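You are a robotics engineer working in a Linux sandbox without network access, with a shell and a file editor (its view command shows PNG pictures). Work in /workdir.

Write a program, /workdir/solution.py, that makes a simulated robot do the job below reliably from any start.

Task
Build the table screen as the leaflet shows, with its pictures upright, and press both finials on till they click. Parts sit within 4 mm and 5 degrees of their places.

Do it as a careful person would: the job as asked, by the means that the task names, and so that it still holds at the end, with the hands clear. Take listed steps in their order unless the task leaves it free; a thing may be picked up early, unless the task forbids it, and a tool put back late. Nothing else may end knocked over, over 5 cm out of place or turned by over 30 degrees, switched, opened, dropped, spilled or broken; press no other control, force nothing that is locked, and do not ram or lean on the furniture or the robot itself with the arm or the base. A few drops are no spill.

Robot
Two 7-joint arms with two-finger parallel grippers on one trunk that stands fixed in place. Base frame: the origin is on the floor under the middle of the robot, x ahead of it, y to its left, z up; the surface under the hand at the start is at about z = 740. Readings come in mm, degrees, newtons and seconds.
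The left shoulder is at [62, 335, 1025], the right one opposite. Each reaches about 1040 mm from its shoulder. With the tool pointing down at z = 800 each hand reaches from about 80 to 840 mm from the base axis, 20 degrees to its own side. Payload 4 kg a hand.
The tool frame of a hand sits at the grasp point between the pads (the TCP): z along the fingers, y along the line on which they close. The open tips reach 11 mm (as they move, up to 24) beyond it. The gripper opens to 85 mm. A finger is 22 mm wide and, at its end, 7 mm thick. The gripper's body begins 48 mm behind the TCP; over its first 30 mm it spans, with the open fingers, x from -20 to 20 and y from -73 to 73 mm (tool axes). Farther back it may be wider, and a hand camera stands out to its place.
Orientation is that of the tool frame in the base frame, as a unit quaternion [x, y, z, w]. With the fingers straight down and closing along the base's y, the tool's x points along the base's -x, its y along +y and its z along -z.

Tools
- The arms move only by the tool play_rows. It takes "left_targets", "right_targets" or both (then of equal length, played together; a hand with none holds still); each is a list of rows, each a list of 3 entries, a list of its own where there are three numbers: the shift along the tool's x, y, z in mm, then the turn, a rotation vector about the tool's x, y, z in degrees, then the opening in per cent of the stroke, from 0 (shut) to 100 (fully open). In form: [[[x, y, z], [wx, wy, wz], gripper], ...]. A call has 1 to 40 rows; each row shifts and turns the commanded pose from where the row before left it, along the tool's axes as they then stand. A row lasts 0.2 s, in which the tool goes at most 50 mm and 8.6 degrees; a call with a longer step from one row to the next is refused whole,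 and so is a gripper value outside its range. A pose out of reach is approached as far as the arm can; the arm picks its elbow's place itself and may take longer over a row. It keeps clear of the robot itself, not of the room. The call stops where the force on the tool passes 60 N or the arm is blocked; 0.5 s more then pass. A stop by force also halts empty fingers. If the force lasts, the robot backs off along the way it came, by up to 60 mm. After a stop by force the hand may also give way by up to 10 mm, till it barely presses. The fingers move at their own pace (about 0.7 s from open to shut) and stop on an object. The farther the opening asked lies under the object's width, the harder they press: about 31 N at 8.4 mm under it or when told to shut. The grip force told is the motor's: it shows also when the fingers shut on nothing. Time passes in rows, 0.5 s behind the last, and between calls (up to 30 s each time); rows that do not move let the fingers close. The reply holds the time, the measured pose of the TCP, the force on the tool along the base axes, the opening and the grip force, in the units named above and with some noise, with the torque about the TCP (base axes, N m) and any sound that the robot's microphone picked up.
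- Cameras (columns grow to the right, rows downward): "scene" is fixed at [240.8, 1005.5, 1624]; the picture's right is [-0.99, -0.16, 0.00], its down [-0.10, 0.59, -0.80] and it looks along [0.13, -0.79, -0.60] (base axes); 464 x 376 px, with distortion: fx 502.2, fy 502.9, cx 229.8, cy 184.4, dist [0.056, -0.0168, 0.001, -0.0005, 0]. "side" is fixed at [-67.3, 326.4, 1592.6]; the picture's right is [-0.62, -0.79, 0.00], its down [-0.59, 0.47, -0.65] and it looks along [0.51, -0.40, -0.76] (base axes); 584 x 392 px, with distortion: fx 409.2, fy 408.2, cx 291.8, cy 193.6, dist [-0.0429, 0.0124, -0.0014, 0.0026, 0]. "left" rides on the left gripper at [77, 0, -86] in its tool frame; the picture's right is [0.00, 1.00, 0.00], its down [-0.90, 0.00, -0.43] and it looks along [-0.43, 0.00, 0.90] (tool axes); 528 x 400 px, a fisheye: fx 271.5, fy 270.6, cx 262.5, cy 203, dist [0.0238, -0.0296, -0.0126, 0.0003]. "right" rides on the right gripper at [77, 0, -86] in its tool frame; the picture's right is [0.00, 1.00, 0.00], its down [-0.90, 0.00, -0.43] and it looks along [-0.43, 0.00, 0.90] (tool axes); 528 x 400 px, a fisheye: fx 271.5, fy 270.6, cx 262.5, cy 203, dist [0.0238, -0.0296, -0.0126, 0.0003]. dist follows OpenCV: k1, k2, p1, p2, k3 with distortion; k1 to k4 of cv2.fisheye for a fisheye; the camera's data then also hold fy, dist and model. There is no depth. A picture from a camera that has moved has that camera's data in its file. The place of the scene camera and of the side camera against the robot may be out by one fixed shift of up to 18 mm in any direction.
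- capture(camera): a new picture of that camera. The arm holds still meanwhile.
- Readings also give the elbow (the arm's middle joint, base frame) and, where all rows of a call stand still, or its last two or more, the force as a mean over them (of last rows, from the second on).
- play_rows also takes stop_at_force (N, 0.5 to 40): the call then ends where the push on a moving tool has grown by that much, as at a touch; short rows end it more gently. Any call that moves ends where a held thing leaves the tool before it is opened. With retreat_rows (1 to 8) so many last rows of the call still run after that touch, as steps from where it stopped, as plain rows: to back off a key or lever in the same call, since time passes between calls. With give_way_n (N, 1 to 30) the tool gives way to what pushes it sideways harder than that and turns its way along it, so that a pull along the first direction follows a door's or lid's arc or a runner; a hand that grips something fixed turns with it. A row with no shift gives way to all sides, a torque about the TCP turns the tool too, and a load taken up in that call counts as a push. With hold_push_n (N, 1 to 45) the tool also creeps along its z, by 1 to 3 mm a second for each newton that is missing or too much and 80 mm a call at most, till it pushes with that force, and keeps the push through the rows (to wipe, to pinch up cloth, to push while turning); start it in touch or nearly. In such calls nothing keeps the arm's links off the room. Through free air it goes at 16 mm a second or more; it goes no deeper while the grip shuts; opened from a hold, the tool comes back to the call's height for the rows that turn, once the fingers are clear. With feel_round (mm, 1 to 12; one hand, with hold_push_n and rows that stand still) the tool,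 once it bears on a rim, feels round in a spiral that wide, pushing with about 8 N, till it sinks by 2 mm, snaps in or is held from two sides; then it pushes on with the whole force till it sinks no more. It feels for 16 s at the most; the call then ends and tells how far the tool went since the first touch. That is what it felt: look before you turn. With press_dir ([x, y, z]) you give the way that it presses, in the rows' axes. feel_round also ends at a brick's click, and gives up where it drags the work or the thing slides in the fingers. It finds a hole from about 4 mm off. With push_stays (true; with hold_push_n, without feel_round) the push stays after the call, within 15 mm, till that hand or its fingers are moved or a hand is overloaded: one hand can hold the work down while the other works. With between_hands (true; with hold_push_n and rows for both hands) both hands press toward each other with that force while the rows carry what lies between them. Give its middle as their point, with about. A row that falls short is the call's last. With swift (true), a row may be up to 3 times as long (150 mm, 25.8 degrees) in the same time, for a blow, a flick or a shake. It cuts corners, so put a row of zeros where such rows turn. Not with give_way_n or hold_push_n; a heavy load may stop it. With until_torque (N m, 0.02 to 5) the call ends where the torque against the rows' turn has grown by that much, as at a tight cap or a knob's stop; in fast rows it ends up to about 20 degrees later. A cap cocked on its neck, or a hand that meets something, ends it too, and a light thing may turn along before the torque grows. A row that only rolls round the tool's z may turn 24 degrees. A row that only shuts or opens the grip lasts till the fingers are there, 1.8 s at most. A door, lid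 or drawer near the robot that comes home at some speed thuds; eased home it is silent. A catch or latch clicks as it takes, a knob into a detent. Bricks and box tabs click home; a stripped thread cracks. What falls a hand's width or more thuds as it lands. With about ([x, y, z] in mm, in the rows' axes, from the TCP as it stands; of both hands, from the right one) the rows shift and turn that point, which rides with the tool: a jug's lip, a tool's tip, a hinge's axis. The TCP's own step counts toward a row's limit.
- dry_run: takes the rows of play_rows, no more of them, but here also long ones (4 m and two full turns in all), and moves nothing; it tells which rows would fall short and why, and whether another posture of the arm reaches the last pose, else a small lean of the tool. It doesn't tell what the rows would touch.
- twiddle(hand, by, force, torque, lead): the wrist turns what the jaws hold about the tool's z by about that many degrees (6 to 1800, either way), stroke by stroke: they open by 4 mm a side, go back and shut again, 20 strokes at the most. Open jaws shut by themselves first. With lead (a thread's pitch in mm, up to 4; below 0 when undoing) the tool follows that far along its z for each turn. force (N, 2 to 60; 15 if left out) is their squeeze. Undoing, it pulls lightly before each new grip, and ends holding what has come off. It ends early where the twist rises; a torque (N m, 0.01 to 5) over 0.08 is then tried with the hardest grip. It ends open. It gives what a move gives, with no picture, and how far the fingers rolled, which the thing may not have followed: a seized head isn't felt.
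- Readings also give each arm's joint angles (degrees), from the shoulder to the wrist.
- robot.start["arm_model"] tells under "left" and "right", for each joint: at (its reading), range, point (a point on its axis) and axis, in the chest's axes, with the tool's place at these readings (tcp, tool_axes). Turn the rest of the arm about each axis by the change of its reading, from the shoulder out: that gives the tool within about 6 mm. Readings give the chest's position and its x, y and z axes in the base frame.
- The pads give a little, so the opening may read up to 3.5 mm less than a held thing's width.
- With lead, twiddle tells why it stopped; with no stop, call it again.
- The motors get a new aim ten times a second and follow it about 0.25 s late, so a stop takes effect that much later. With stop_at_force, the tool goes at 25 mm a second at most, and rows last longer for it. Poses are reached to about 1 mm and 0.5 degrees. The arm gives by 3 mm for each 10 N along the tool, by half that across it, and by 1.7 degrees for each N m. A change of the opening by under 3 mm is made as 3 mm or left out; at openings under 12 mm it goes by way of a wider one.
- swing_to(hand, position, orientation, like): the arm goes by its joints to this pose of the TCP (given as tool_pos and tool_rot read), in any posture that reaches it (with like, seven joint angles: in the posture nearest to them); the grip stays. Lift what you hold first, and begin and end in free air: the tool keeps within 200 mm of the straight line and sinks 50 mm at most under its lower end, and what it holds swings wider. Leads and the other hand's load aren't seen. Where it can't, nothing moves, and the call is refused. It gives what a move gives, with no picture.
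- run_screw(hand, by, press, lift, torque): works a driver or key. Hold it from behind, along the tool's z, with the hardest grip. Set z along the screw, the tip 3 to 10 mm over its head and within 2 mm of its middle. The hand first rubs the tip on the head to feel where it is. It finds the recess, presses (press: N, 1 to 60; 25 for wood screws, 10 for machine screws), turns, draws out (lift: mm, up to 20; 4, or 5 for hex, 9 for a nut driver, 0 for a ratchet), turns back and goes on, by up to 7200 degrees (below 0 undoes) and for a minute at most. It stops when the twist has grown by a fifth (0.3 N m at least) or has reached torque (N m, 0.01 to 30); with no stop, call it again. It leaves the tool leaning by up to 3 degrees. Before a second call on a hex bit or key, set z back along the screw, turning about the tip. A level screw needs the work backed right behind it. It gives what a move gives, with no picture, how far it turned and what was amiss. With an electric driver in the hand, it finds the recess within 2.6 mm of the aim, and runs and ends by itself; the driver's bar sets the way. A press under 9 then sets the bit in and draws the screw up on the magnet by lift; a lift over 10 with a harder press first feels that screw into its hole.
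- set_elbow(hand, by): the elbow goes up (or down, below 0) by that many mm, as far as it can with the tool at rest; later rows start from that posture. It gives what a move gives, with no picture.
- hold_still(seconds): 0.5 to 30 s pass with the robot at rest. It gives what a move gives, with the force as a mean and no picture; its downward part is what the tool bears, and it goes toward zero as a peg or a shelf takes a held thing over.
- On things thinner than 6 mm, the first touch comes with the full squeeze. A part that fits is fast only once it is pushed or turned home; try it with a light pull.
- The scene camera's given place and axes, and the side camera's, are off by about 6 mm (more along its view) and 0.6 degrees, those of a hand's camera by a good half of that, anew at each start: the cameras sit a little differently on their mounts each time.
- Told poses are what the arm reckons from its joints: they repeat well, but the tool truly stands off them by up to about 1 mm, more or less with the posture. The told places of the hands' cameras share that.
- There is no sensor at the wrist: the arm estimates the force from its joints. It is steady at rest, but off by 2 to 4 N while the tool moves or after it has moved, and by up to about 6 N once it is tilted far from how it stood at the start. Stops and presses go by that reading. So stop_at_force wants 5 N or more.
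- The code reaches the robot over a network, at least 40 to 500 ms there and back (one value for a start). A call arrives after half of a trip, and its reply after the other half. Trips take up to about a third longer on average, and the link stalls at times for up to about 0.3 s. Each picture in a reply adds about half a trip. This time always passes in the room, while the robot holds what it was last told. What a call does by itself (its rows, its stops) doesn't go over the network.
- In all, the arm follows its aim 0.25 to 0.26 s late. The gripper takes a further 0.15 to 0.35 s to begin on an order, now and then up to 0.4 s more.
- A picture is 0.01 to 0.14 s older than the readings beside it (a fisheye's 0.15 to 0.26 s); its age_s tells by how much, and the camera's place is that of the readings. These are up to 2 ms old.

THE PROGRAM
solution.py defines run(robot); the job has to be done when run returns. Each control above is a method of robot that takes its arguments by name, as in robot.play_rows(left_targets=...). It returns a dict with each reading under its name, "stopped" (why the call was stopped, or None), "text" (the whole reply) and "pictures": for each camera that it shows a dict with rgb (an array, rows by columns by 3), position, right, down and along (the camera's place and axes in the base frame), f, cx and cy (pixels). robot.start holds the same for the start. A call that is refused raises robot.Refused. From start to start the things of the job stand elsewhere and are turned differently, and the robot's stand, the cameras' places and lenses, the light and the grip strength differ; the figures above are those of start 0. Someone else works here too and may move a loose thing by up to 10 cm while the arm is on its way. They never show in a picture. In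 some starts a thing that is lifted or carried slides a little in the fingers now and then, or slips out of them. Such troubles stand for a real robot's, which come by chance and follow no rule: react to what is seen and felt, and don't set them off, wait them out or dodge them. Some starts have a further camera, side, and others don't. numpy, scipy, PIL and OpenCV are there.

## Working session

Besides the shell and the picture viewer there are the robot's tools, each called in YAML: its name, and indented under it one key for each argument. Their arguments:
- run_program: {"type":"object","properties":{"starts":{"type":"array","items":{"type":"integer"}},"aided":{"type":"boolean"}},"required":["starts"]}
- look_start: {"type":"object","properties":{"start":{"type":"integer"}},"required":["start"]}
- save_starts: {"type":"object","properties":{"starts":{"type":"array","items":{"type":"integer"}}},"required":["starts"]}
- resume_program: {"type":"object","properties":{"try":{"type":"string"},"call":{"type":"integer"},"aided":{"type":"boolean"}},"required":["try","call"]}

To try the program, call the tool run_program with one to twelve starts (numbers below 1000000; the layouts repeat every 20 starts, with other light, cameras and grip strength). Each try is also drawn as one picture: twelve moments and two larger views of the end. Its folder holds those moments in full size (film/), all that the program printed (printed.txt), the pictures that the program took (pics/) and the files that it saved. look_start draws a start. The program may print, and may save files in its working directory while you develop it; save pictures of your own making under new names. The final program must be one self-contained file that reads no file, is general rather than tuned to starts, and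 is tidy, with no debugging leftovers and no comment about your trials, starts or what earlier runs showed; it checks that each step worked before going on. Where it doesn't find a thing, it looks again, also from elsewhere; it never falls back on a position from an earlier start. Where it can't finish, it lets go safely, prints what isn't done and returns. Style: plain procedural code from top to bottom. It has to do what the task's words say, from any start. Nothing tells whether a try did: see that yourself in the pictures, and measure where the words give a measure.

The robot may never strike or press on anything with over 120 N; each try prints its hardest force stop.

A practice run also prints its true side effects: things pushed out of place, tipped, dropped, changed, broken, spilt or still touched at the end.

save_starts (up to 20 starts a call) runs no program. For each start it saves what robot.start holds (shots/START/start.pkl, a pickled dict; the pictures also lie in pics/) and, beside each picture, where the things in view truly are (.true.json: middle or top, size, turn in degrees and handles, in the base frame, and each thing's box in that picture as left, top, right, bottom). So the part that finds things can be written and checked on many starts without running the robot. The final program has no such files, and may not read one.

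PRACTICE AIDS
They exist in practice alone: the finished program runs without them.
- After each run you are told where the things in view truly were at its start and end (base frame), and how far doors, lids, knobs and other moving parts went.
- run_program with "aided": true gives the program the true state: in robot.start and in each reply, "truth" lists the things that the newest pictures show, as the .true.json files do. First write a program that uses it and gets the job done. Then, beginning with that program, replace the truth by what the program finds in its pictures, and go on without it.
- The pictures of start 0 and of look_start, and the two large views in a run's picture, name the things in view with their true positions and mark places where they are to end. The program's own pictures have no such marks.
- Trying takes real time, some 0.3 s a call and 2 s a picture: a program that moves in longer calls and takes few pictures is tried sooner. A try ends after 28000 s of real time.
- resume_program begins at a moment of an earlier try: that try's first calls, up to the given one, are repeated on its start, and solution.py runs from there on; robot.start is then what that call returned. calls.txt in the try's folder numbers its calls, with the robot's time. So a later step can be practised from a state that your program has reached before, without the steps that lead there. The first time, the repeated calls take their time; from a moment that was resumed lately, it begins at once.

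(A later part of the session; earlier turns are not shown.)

```bash
cd /workdir; n=0; for d in runs/0[23]*_start*; do r=${d#runs/}; [ ${r:0:3} -ge 023 ] 2>/dev/null || continue; if grep -q "The screen is built\|Not done" $d/printed.txt 2>/dev/null; then n=$((n+1)); grep -q "Not done" $d/printed.txt && echo "$r: $(grep -c . $d/printed.txt) $(grep 'slipped\|slid' $d/printed.txt | head -2 | cut -c15-60| tr '\n' ';') $(grep 'Not done' $d/printed.txt | cut -c1-40)"; fi; done; echo total $n; cat runs/02[3-9]*/printed.txt runs/03[0-7]*/printed.txt | grep -o "the [a-z ]* slipped\|the [a-z ]* did not come up\|the [a-z ]* has slid" | sort | uniq -c; grep -l "plum panel slipped" runs/*/printed.txt | while read f; do echo $f $(tail -2 $f | grep -o "built\|Not done"); done; grep -n -A8 '"panel board": board' src/a_shapes.py; grep -n "^BOARD\|^TABLE" src/*.py
```

```text
023_start40: 23 the brace slipped out of the right hand;the post has slid in the fingers; Not done: finial
023_start41: 15 the brace has slid in the fingers;the post slipped out of the right hand; Not done: post, narrow panel, middle rai
023_start42: 15 the brace slipped out of the right hand;the brace slipped out of the right hand; Not done: brace, brace, brace, post, pos
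023_start43: 13 the post slipped out of the right hand; Not done: post, narrow panel, middle rai
023_start50: 14 the brace slipped out of the right hand; Not done: brace, brace, brace, brace, po
023_start52: 21 the post slipped out of the right hand;the narrow panel slipped out of the left hand; Not done: finial
023_start53: 15 the brace slipped out of the right hand;the brace slipped out of the right hand; Not done: brace, post, post, narrow pane
025_start80: 14 the brace slipped out of the right hand; Not done: brace, post, post, narrow pane
025_start81: 13 the brace slipped out of the right hand; Not done: brace, post, post, narrow pane
025_start82: 30 the brace slipped out of the right hand;the brace slipped out of the right hand; Not done: plum panel, top rail, finial, 
025_start87: 17 the brace slipped out of the right hand;the brace has slid in the fingers; Not done: narrow panel, middle rail, plu
025_start91: 21 the brace slipped out of the right hand;the brace slipped out of the right hand; Not done: plum panel, top rail, finial, 
025_start92: 15 the post slipped out of the right hand;the narrow panel slipped out of the left hand; Not done: narrow panel, middle rail, plu
025_start95: 13 the brace slipped out of the right hand; Not done: brace, brace, brace, post, pos
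026_start120: 11 the brace slipped out of the right hand; Not done: brace, post, post, narrow pane
027_start141: 16 the middle rail slipped out of the left hand;the plum panel slipped out of the left hand; Not done: top rail, finial, finial
027_start142: 22 the brace slipped out of the right hand;the post slipped out of the right hand; Not done: finial
027_start144: 27 the brace slipped out of the right hand;the brace slipped out of the right hand; Not done: plum panel, top rail, finial, 
027_start149: 17 the brace slipped out of the right hand;the brace slipped out of the right hand; Not done: brace, post, post, narrow pane
029_start170: 12 the plum panel slipped out of the left hand; Not done: plum panel, top rail, finial, 
036_start168: 13 the plum panel slipped out of the left hand; Not done: plum panel, top rail, finial, 
037_start208: 11  Not done: post, post, narrow panel, midd
total 100
     11 the brace has slid
     48 the brace slipped
      3 the finial has slid
     27 the finial slipped
     16 the middle rail slipped
      2 the narrow panel has slid
     24 the narrow panel slipped
      3 the plum panel has slid
     14 the plum panel slipped
      1 the post did not come up
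     11 the post has slid
     19 the post slipped
     14 the top rail slipped
runs/017_start19/printed.txt Not done
runs/024_start61/printed.txt built
runs/025_start82/printed.txt Not done
runs/025_start84/printed.txt built
runs/025_start88/printed.txt built
runs/025_start91/printed.txt Not done
runs/025_start96/printed.txt built
runs/027_start140/printed.txt built
runs/027_start141/printed.txt Not done
runs/027_start143/printed.txt built
runs/027_start144/printed.txt Not done
runs/027_start148/printed.txt built
runs/029_start165/printed.txt built
runs/029_start170/printed.txt Not done
runs/036_start168/printed.txt Not done
169:    "panel board": board([box(about(x, 13.5), about(50 * s, 8), (5, 23), PALE) for x in (25, 95) for s in SIDES]),
170-    "leaflet": shape([slab([(-96.5, 0), (36, 265), (38, 264), (-94.5, 0)], 210, PAPER),
171-                      slab([(-90, 0), (20, 215), (96.5, 0)], 130, NOTHING)], 12.0),
172-    "table": shape([box((200, 1150), (-800, 900), (-30, 0), PALE)], 2000.0),
173-    "wall": shape([box((-300, 1150), (-30, 0), (0, 900), NOTHING)], 2000.0),
174-    "upper arm": shape([lathed([(60, 0), (80, 330), (80, 440), (45, 480)], ROBOT, sides=8)], 40.0),
175-    "forearm": shape([lathed([(60, 0), (52, 330)], ROBOT, sides=8)], 25.0),
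176-    "mast": shape([box((-70, 0), (-35, 35), (0, 900), ROBOT)], 40.0),
177-    "unseen things": shape([box((250, 900), (-700, 700), (0, 240), NOTHING)], 2000.0),
src/a_shapes.py:15:TABLE = 740.0
src/a_shapes.py:16:BOARD = 9.0
```

```bash
cd /workdir; cat > /tmp/e.py <<'EOF'
exec(open('/workdir/tools/ed.py').read())
cut(E,'def in_rack(','def pick_up(','''def rack_of(item):
    """The board on which a part stands in its slot, or None."""
    return next((board for board in scene for kind, slot in RACKS.get(board["kind"], ()) if kind == item["kind"]
                 and gap(item["pose"], board["pose"] @ slot)[0] < 10 and item["pose"][2, 2] > 0.99), None)


def lift_off(robot, hand, pose, height, board):
    """Lifts the part just taken. Lowers it again if it is caught, or so heavy that its board hangs on it."""
    before = arms[hand]["force"][2]
    stopped = move(robot, hand, shift(z=height) @ pose, 5, stop_at_force=20)["stopped"]
    if stopped or board and before - arms[hand]["force"][2] > 8:
        move(robot, hand, pose, 2, stop_at_force=6 if stopped else 16)
        return False
    return True


''')
sub(E,'''    Two looks from three sides that agree count for more than the last one over the fingertips."""
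    kind, unsure, sightings = item["kind"], not in_rack(item), []''','''    Two looks from three sides that agree count for more than the last one over the fingertips.
    A part in its slot is taken square to the board: twisted, it would jam there."""
    kind, unsure, sightings = item["kind"], not rack_of(item), []''')
sub(E,'''        racked = in_rack(item)
''','''        board = rack_of(item)
''')
sub(E,'''        if unsure and racked:
            raise Trouble(f"the {kind} is no longer where it was")
''','''        if unsure and board:
            raise Trouble(f"the {kind} is no longer where it was")
        if board:
            twist = heading(carry(inverse(board["pose"]) @ item["pose"], np.array([X, -X])).T @ (1, -1))
            item["pose"] = item["pose"] @ turn(z=45 - (twist + 45) % 90)
''')
sub(E,'''            if move(robot, hand, shift(z=55 + max(0, sag)) @ pose, 5, stop_at_force=20)["stopped"]:
                move(robot, hand, pose, 2, stop_at_force=6)
''','''            if not lift_off(robot, hand, pose, 55 + max(0, sag), board):
''')
sub(E,'''heading(carry(inverse(board["pose"]) @ item["pose"], np.array([X, -X])).T @ (1, -1))''','''heading(item["pose"][:3, 0]) - heading(board["pose"][:3, 0])''')
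sub(E,'did not come up with the hand','did not come up freely')
EOF
python3 /tmp/e.py; grep -n "in_rack" src/*.py tools/*.py; sed -n 60,100p tools/rec.py | cut -c1-250; sed -n 1,102p src/f_building.py
```

```text
    def after(r, old, hand, item, *a):
        _say(tag, hand[0], item['kind'], np.round(np.array(r if r is not None else 0, float), 2), round(_R.share, 2), 'd', np.round(step_between(old[1] @ shift(*item['shape']['middle']), item['pose'] @ shift(*item['shape']['middle'])), 1), _err(item)
    return after
_wrap('measure_in_hand', _after_item('meas')); _wrap('check_seat', _after_item('seat')); _wrap('look_around', lambda r, old, item: _after_item('around')(0, [0] + old, '-', item)); _wrap('look_closely', _after_item('close')); _wrap('fit_part'); _wrap(
_bo, _bm = best_of, best_match
def best_of(*a): _R.share = _bo(*a); return _R.share
def best_match(*a):
    r = _bm(*a); _R.share = r['share'] if r else 0; return r
_wrap('survey', lambda *a: _say('survey', [(i['kind'][:8], round(i.get('share', 0), 2)) for i in scene[3:]]))
def run(robot):
    global _R
    np.set_printoptions(precision=2, suppress=True, linewidth=250, legacy='1.25')
    r = _R = _Rec(robot); t = _tm.time()
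    try:
        if '_RESUME' in globals():
            _restore(_pk.loads(_b64.b64decode(_RESUME))); take_readings(r.start)
            for _a in arms.values(): _a['aim'] = _a['pose']
            globals().get('experiment', build)(r)
        else: _run(r)
    except Exception: _tb.print_exc(limit=-3)
    finally:
        for e in r.log:
            if isinstance(e[2], dict) and e[0] != 'start':
                for p in e[2].get('pictures', {}).values(): p['rgb'] = None
        _pk.dump(r.log, open('log.pkl', 'wb')); _pk.dump(r.snaps, open('snaps.pkl', 'wb')); print('real', round(_tm.time() - t), 'cpu', round(_tm.process_time()), 'sim', r.t)


# ---------------------------------------------------------------- putting parts in

# The heights over its seat at which each part is first lined up, and at which it meets its counterpart.
ARRIVAL = {"brace": 52, "post": 115, "narrow panel": 197, "middle rail": 157, "plum panel": 143,
           "top rail": 60, "finial": 42}
MOUTH = {"brace": 13.7, "post": 19.7, "narrow panel": 160, "middle rail": 120, "plum panel": 106,
         "top rail": 22.5, "finial": 10.5}
# The hand cannot follow these two all the way between the posts; they slide the rest down their grooves.
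SLIDES_DOWN = {"narrow panel": 50, "middle rail": 35}
# How far a part may be from its supposed pose between the pads, and in its seat.
IN_THE_FINGERS = np.array([3, 0.2, 3, 0.3, 5, 0.2])
IN_ITS_SEAT = np.array([0.3, 0.3, 0.2, 0.2, 0.2, 0.2])
BETWEEN_CAMERAS = np.array([2, 2, 2, 0.15, 0.15, 0.15])
PADS = shift(z=14)


def lowest_lift(kind, pose, width, others):
    """How near to its seat the hand can bring a part without touching anything, or None if not near enough."""
    def free(lift):
        return all(clearance(hand_at(shift(z=lift) @ pose, opening), others) > (4 if kind in SLIDES_DOWN else 2.5)
                   for opening in (width + 12, width))

    lowest = SLIDES_DOWN.get(kind, 0)
    if not all(free(lowest + more) for more in (0, 10, 20)):
        return None
    for step in (8, 2):
        while lowest >= step and free(lowest - step):
            lowest -= step
    return lowest


def way_to_seat(hand, item, seat, grasp):
    """Of the seat's like poses, the one in which this hand best puts the part in; the drop that is left
    and how awkward it all is. None if the hand cannot do it."""
    kind, others, base, ways = item["kind"], things_about(item), the_base()["pose"], []
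    seats = [] if grasp["rough"] else [seat @ same for same in ALIKE.get(kind, [turn()])]
    for way in sorted(seats, key=lambda one: (base @ one @ grasp["pose"])[:3, 2] @ [-0.5, SIDE[hand], 0]):
        pose = base @ way @ grasp["pose"]
        if len(ways) == 3 or pose[2, 2] > 0.3 or clearance(hand_at(way_in(pose)[-1], grasp["width"] + 12), others) < 3:
            continue
        drop, failures = lowest_lift(kind, pose, grasp["width"], others), count_near(pose, failed_seatings[hand])
        if drop is not None and failures < 3:
            effort = strain(hand, [shift(z=ARRIVAL[kind]) @ pose, *way_in(shift(z=drop) @ pose)[::4]], others)
            if effort < np.inf:
                ways.append((way, drop, effort + drop / 4 + 3 * failures))
    return min(ways, key=lambda way: way[2], default=None)


def takeovers(giver, item, seat, hold):
    """The grasps in which the other hand could take a part from this hold and then seat it."""
    def apart(first, second):
        return distance_between(first, second, 3) > 2.5

    giving = hand_at(hold["pose"], hold["width"] + 12)
    for grasp in [] if hold["rough"] else grasps(item["kind"]):
        taking = hand_at(grasp["pose"], grasp["width"] + 12)
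        if (apart(hand_at(hold["pose"], hold["width"]), hand_at(grasp["pose"], grasp["width"]))
                and all(apart(giving, dict(taking, pose=pose)) for pose in way_in(grasp["pose"]))
                and all(apart(taking, dict(giving, pose=pose)) for pose in way_in(hold["pose"])[1:])
                and way_to_seat(OTHER[giver], item, seat, grasp)):
            yield grasp


def ways_to_take(item, holds):
    return [(grasp["cost"] + extra, hand, grasp) for extra, hand in zip((0, 4), hands_for(item)) for grasp in holds]


def direct_grasp(item, seat):
    """The best (hand, grasp, opening) for taking a part and seating it without a change of hold, or None."""
    best, least = None, np.inf
    for cost, hand, grasp in ways_to_take(item, grasps(item["kind"]) + scoops(item)):
        room = cost < least and room_to_take(hand, item, grasp)
        way = room and cost + room[1] < least and way_to_seat(hand, item, seat, grasp)
        if way and cost + room[1] + way[2] < least:
            best, least = (hand, grasp, room[0]), cost + room[1] + way[2]
    return best


def open_grasps(item, holds):
    """Some (hand, grasp, opening) with which a part can be taken, the best first."""
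    rooms = ((cost, hand, grasp, room_to_take(hand, item, grasp)) for cost, hand, grasp in ways_to_take(item, holds))
    found = islice((one for one in rooms if one[3]), 40)
    return [(hand, grasp, room[0]) for _, hand, grasp, room in sorted(found, key=lambda one: one[0] + 3 * one[3][1])]


def choose_grasp(item, seat):
    """A direct grasp; else one from which the other hand can take over; else any that is good for moving the part."""
    choice = direct_grasp(item, seat)
    if choice:
        return choice
    choices = open_grasps(item, grasps(item["kind"]) + scoops(item))
    for hand, grasp, opening in choices[:8]:
        if next(takeovers(hand, item, seat, grasp), None):
            return hand, grasp, opening
    choices = [one for one in choices if grasp_pose(item, one[1])[2, 2] < -0.98] or open_grasps(item, pinches(item))
    if not choices:
        raise Trouble(f"there is no way to take the {item['kind']}")
    return choices[0]
```

```bash
cd /workdir; cat > /tmp/exp5.py <<'EOF'

def build(robot):
    global grasp_pose
    gp = grasp_pose
    for twist in (7.5, -7.5, 0):
        survey(robot)
        grasp_pose = lambda item, grasp: gp(item, grasp) @ turn(z=twist)
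        item = max(of_kind("post"), key=lambda one: one["pose"][1, 3])
        try:
            hand, grasp = pick_up(robot, item, lambda: choose_grasp(item, SEATS[4][1]))
            print(twist, "picked", arms[hand]["force"])
        except Trouble as e:
            print(twist, e, [(e[2]["right_ft_force"][2], (e[2]["stopped"] or "")[:20]) for e in _R.log[-7:]])
        o = robot.capture(camera="right")
        print([(t["name"][:8], t["centre"], t["yaw"], t["tilt"]) for t in o["truth"] if "post" in t["name"] or "fin" in t["name"]])
        if holder(): break
def finish(robot): pass
EOF
tools/build.sh /tmp/exp5.py
cat > /tmp/flat.py <<'EOF'
import sys; sys.path.insert(0,'tools')
from dbg import *
m=module(); out=[]
for f in sorted(glob.glob('runs/*/printed.txt')):
    if 'plum panel slipped' not in open(f).read() or not os.path.exists(f.replace('printed.txt','snaps.pkl')): continue
    S=pickle.load(open(f.replace('printed.txt','snaps.pkl'),'rb')); last=None
    for s in S:
        for it in s[3][0]:
            if it['kind']=='plum panel' and 'seat' not in it and abs(it['pose'][2,1])>0.5 and all(a['held'] is None for a in s[3][1].values()):
                c=m.middle_of(dict(it,shape=m.SHAPES['plum panel']))
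                if last is None or np.linalg.norm(c-last)>15:
                    last=c; z=np.sort(m.carry(it['pose'],np.array([[x,0,zz] for x in(-76,76) for zz in(0,104)]))[:,2]-743)
                    print(f[5:-12],s[1],c.round(),'corners',z.round(),'built' if 'is built' in open(f).read() else 'NOT'); out.append((f[5:-12],s[1]))
pickle.dump(out,open('/tmp/flat.pkl','wb'))
EOF
OMP_NUM_THREADS=1 python3 /tmp/flat.py; sed -n 142,168p src/a_shapes.py
```

```text
2185 solution.py
017_start19 370 [534. 267. 767.] corners [23. 23. 24. 24.] NOT
017_start19 448 [507. 268. 767.] corners [23. 23. 24. 24.] NOT
017_start19 500 [532. 266. 751.] corners [-11.  -9.  24.  26.] NOT
025_start82 830 [448. 283. 765.] corners [20. 22. 22. 24.] NOT
025_start91 615 [506. 137. 792.] corners [-1. -0. 98. 98.] NOT
027_start141 453 [421.  63. 767.] corners [-2. -1. 50. 50.] NOT
027_start144 786 [600. 267. 748.] corners [-1. -0. 10. 11.] NOT
029_start170 386 [468. 299. 766.] corners [20. 22. 24. 26.] NOT
036_start168 574 [391. 288. 748.] corners [-2.  2.  8. 12.] NOT

SIDES = (-1, 1)
SHAPES = {
    "base": shape(
        [box((-65, 65), (-15, 15), (8, 32.8), WOOD)]
        + [box(about(80 * s, 16), (-62, 62), (0, 33), WOOD) for s in SIDES]
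        + [box(about(80 * s, 6.3), (-6.3, 6.3), (32, 33.05), DARK) for s in SIDES]
        + [box(about(80 * s, 3.25), about(28.5 * t, 8.3), (32, 33.05), DARK) for s in SIDES for t in SIDES]),
    "brace": shape([
        slab([(-18, 0), (26, 0), (27, 8), (25.5, 13), (12, 20.5), (-18, 20.5)], 5, WOOD),
        slab([(-18, 20), (12.3, 20), (12, 33), (9.5, 37.5), (-2, 44), (-18, 44)], 5, WOOD),
        slab([(-18, 43), (-2, 43), (-2, 57), (-5, 61), (-15, 63), (-18, 60.5)], 5, WOOD),
        box((-8, 8), (-3, 3), (-13.7, 1), PALE)], 3.0),
    "post": shape([
        box((-10, 3), (-10, 10), (0, 160), WOOD), box((2, 10), (-10, -3.5), (0, 160), WOOD),
        box((2, 10), (3.5, 10), (0, 160), WOOD), box((-6, 6), (-6, 6), (-19.7, 0), PALE),
        lathed([(3, 159), (3, 181.5), (2.2, 182.5)], BRASS, -3, 12)]),
    "narrow panel": panel(40),
    "middle rail": shape([box((-68, 68), (-8, 8), (0.2, 13.8), WOOD), box((-76, 76), (-2.8, 2.8), (0.3, 13.7), PALE)]),
    "plum panel": panel(104),
    "top rail": shape(
        [box((-103, 103), (-11, 11), (0, 12), WOOD), slab(mirrored([(49, 11), (45, 21)]), 5, WOOD),
         slab(mirrored([(29.5, 20.5), (19, 30)]), 5, WOOD), slab(mirrored([(10, 29.5), (1, 36)]), 5, WOOD)]
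        + [lathed([(4.2, -0.05), (4.2, 12.05)], DARK, 83 * s, 12) for s in SIDES]),
    "finial": shape([lathed([(9, 0), (9, 12)], BRASS), lathed([(3.5, -0.05), (3.5, 1)], DARK),
                     lathed([(6.3, 12), (8.9, 16.5), (9.1, 19), (7.6, 22), (0.8, 29)], BRASS)], 2.0),
    "post board": board([box((-41, -5), (-108, 108), (5, 25), PALE), box((53, 86), (-70, 70), (5, 30), PALE)]),
```

run_program:
  starts: [208]
  aided: true

```text
start 208: the program ran to its end; ended at 264 s after 86 calls; force stops 0; side effects: sc post0 is still touched; picture: runs/040_start208/film.png
truly, at the start (base frame, mm): screen base middle [389.0, 112.0, 756.0], turned 16.0 degrees; carved brace middle [478.0, -99.0, 789.0], turned -106.0 degrees; carved brace middle [461.0, -159.0, 789.0], turned -106.0 degrees; carved brace middle [443.0, -218.0, 789.0], turned -106.0 degrees; carved brace middle [426.0, -278.0, 789.0], turned -106.0 degrees; grooved post middle [551.0, -165.0, 851.0], turned 164.0 degrees; grooved post middle [523.0, -261.0, 851.0], turned 164.0 degrees; narrow panel middle [520.0, 414.0, 769.0], turned -109.0 degrees; middle rail middle [460.0, 326.0, 756.0], turned 71.0 degrees; plum blossom panel middle [586.0, 391.0, 801.0], turned -109.0 degrees; top rail middle [423.0, 523.0, 767.0], turned -98.0 degrees; brass finial middle [371.0, -149.0, 758.0], turned 161.0 degrees; brass finial middle [397.0, -68.0, 758.0], turned -31.0 degrees; post board middle [470.0, -194.0, 755.0], turned -106.0 degrees; panel board middle [497.0, 423.0, 751.0], turned -109.0 degrees; screen leaflet middle [806.0, 157.0, 873.0], turned -85.0 degrees
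truly, at the end (base frame, mm): screen base middle [389.0, 112.0, 756.0], turned 16.0 degrees; carved brace middle [493.0, -93.0, 789.0], turned -112.0 degrees; carved brace middle [469.0, -150.0, 789.0], turned -112.0 degrees; carved brace middle [445.0, -207.0, 789.0], turned -113.0 degrees; carved brace middle [421.0, -265.0, 789.0], turned -113.0 degrees; grooved post middle [657.0, -220.0, 817.0], turned -19.0 degrees; grooved post middle [520.0, -258.0, 851.0], turned 158.0 degrees; narrow panel middle [520.0, 414.0, 769.0], turned -109.0 degrees; middle rail middle [460.0, 326.0, 756.0], turned 71.0 degrees; plum blossom panel middle [586.0, 391.0, 801.0], turned -109.0 degrees; top rail middle [423.0, 523.0, 767.0], turned -98.0 degrees; brass finial middle [294.0, -367.0, 749.0], turned -119.0 degrees; brass finial middle [413.0, -56.0, 758.0], turned -134.0 degrees; post board middle [474.0, -185.0, 755.0], turned -112.0 degrees; panel board middle [497.0, 423.0, 751.0], turned -109.0 degrees; screen leaflet middle [806.0, 157.0, 873.0], turned -85.0 degrees
7.5 the post did not come up freely [(1.5, ''), (2.1, ''), (0.4, ''), (-7.7, ''), (-0.8, 'stopped in row 17 (r'), (-0.1, ''), (-1.9, '')]
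[('grooved ', [658.0, -217.0, 762.0], -22.0, 99), ('grooved ', [520.0, -258.0, 851.0], 158.0, 0), ('brass fi', [294.0, -367.0, 749.0], -119.0, 88), ('brass fi', [413.0, -56.0, 758.0], -134.0, 87), ('post boa', [474.0, -185.0, 755.0], -112.0, 0)]
-7.5 picked [ 1.5 -0.8 -2.6]
[('grooved ', [657.0, -220.0, 817.0], -19.0, 99), ('grooved ', [520.0, -258.0, 851.0], 158.0, 0), ('brass fi', [294.0, -367.0, 749.0], -119.0, 88), ('brass fi', [413.0, -56.0, 758.0], -134.0, 87), ('post boa', [474.0, -185.0, 755.0], -112.0, 0)]
Not done: brace, brace, brace, brace, post, post, narrow panel, middle rail, plum panel, top rail, finial, finial
real 328 cpu 118 sim 263.3
```

```bash
cd /workdir; cat > /tmp/e.py <<'EOF'
exec(open('/workdir/tools/ed.py').read())
cut(E,'def lift_off(','def pick_up(','''def lift_off(robot, hand, pose, height, may_jam):
    """Lifts the part just taken. Lowers it again if it is caught, or so heavy that its board must hang on it."""
    before = arms[hand]["force"][2]
    caught = move(robot, hand, shift(z=height) @ pose, 5, stop_at_force=20)["stopped"]
    if caught or may_jam and before - arms[hand]["force"][2] > 7:
        move(robot, hand, pose, 2, stop_at_force=6 if caught else 16)
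        return False
    return True


''')
sub(E,'55 + max(0, sag), board):','55 + max(0, sag), board and kind == "post"):')
EOF
python3 /tmp/e.py; tools/build.sh; sed -n 1,40p tools/dbg.py | cut -c1-200; cat > /tmp/flat2.py <<'EOF'
import sys; sys.path.insert(0,'tools')
from dbg import *
m=module()
def load(run,call):
    L=pickle.load(open(f'runs/{run}/log.pkl','rb')); m.set_up_arms(L[0][2])
    S=pickle.load(open(f'runs/{run}/snaps.pkl','rb')); st=[s for s in S if s[1]==call][-1][3]
    m.scene[:]=[dict(i,shape=m.SHAPES[i['kind']]) for i in st[0]]
    for h,a in st[1].items(): m.arms[h].update(a,held=None)
    m.failed_holds.clear()
    return m.of_kind('plum panel')[0]
if __name__=='__main__':
  for run,call in pickle.load(open('/tmp/flat.pkl','rb')):
    try: it=load(run,call)
    except Exception as e: print(run,repr(e)); continue
    t=time.time()
    try: h,g,o=m.choose_grasp(it,m.SEATS[8][1]); r=(h,'scoop' if 'entry' in g and not g['rough'] else 'rough' if g['rough'] else 'plain',bool(m.way_to_seat(h,it,m.SEATS[8][1],g)))
    except m.Trouble as e: r=str(e)
    print(run,call,r,round(time.time()-t))
EOF
OMP_NUM_THREADS=1 python3 /tmp/flat2.py
```

```text
2168 solution.py
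import sys,glob,pickle,types,time,os
import numpy as np
from PIL import Image,ImageDraw
np.set_printoptions(precision=2,suppress=True,linewidth=200)
def source():
    return ''.join(open(f).read() for f in sorted(glob.glob('/workdir/src/[a-z]_*.py')))
def module():
    m=types.ModuleType('sol'); open('/tmp/sol_src.py','w').write(source()); exec(compile(source(),'/tmp/sol_src.py','exec'),m.__dict__); return m
def draw(m,view,items,others,scale=2,crop=None,margin=25,gain=1.0):
    im=Image.fromarray(np.clip(view['rgb']*gain,0,255).astype(np.uint8)); im=im.resize((im.width*scale,im.height*scale),Image.BICUBIC); d=ImageDraw.Draw(im); allp=[]
    for it in items:
        e=m.outline(view,it,others)
        if not len(e['points']): continue
        T=m.inverse(view['pose'])@it['pose']; q,n,f,off=m.find_edges(view,e,T,2); p=m.to_pixels(view,m.carry(T,e['points'])); allp.append(p)
        for a,ok,o in zip((p+.5)*scale,f,off):
            c=(0,255,0) if ok and abs(o)<.8 else (255,255,0) if ok else (255,0,255); d.rectangle([a[0]-.5,a[1]-.5,a[0]+.5,a[1]+.5],fill=c)
    if crop is True and allp:
        p=np.vstack(allp); crop=(max(0,p[:,0].min()-margin),max(0,p[:,1].min()-margin),min(528,p[:,0].max()+margin),min(400,p[:,1].max()+margin))
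    if crop and crop is not True: im=im.crop([int(c*scale) for c in crop])
    return im.rotate(180)
def pack(ims,out='/workdir/v/a.png',width=1800):
    x=y=h=0; pos=[]
    for im in ims:
        if x+im.width>width and x: x=0;y+=h+2;h=0
        pos.append((x,y)); x+=im.width+2; h=max(h,im.height)
    W=Image.new('RGB',(max(p[0]+i.width for p,i in zip(pos,ims)),y+h))
    for p,im in zip(pos,ims): W.paste(im,p)
    W.save(out)
def oldview(m,f,width=85.1):
    r=pickle.load(open(f,'rb')); h=list(r['pictures'])[0]; T=m.shift(*r['pose'][0]); T[:3,:3]=r['pose'][1]
    if 'read' in r: width=r['read'][h+'_gripper_width']
    v=m.make_view(r['pictures'][h],h,T,width); v['r']=r; return v
def rundir(s,lo=8,hi=10):
    return sorted(d for d in glob.glob(f'/workdir/runs/*_start{s}') if lo<=int(os.path.basename(d)[:3])<=hi)[-1]
def load_run(m,d):
    """views (with 'truth','call') of a recorded run"""
    L=pickle.load(open(d+'/log.pkl','rb')); st=L[0][2]; m.set_up_arms(st); V=[]
    files=sorted(f for f in glob.glob(d+'/pics/*.png') if not os.path.basename(f).startswith('000')); k=0
    first=[]
    for h in m.HANDS:
017_start19 370 ('left', 'scoop', False) 9
017_start19 448 ('left', 'scoop', False) 9
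017_start19 500 ('left', 'plain', False) 7
025_start82 830 ('left', 'scoop', True) 1
025_start91 615 ('left', 'rough', False) 17
027_start141 453 ('right', 'plain', False) 2
027_start144 786 there is no way to take the plum panel 13
029_start170 386 ('left', 'scoop', False) 7
036_start168 574 there is no way to take the plum panel 13
```

```bash
cd /workdir; cat src/[a-z]_*.py > solution.py; python3 -m py_compile solution.py; awk 'length>120' solution.py | wc -l; cp solution.py /tmp/solution_041.py; rm -rf /tmp/src_041; cp -r src /tmp/src_041; diff /tmp/src_037/e_grasping.py src/e_grasping.py; tools/mockall.sh 8 | cut -c1-200
```

```text
0
253,255c253,266
< def in_rack(item):
<     return any(kind == item["kind"] and gap(item["pose"], board["pose"] @ slot)[0] < 10 and item["pose"][2, 2] > 0.99
<                for board in scene for kind, slot in RACKS.get(board["kind"], ()))
---
> def rack_of(item):
>     """The board on which a part stands in its slot, or None."""
>     return next((board for board in scene for kind, slot in RACKS.get(board["kind"], ()) if kind == item["kind"]
>                  and gap(item["pose"], board["pose"] @ slot)[0] < 10 and item["pose"][2, 2] > 0.99), None)
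> 
> 
> def lift_off(robot, hand, pose, height, may_jam):
>     """Lifts the part just taken. Lowers it again if it is caught, or so heavy that its board must hang on it."""
>     before = arms[hand]["force"][2]
>     caught = move(robot, hand, shift(z=height) @ pose, 5, stop_at_force=20)["stopped"]
>     if caught or may_jam and before - arms[hand]["force"][2] > 7:
>         move(robot, hand, pose, 2, stop_at_force=6 if caught else 16)
>         return False
>     return True
261,262c272,274
<     Two looks from three sides that agree count for more than the last one over the fingertips."""
<     kind, unsure, sightings = item["kind"], not in_rack(item), []
---
>     Two looks from three sides that agree count for more than the last one over the fingertips.
>     A part in its slot is taken square to the board: twisted, it would jam there."""
>     kind, unsure, sightings = item["kind"], not rack_of(item), []
273c285
<         racked = in_rack(item)
---
>         board = rack_of(item)
276c288
<         if unsure and racked:
---
>         if unsure and board:
277a290,292
>         if board:
>             twist = heading(item["pose"][:3, 0]) - heading(board["pose"][:3, 0])
>             item["pose"] = item["pose"] @ turn(z=45 - (twist + 45) % 90)
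288,289c303
<             if move(robot, hand, shift(z=55 + max(0, sag)) @ pose, 5, stop_at_force=20)["stopped"]:
<                 move(robot, hand, pose, 2, stop_at_force=6)
---
>             if not lift_off(robot, hand, pose, 55 + max(0, sag), board and kind == "post"):
291c305
<                 raise Trouble(f"the {kind} did not come up with the hand")
---
>                 raise Trouble(f"the {kind} did not come up freely")
8 ok cpu 29 sim 950 calls 469 swings 246 bra:r0/11 bra:r0/20 bra:r0/24 bra:r0/8 pos:r0/17 pos:r0/12 nar:l8/21 mid:l8/16 plu:l0/12 top:l0/16 fin:r90/8 fin:r90/15
```

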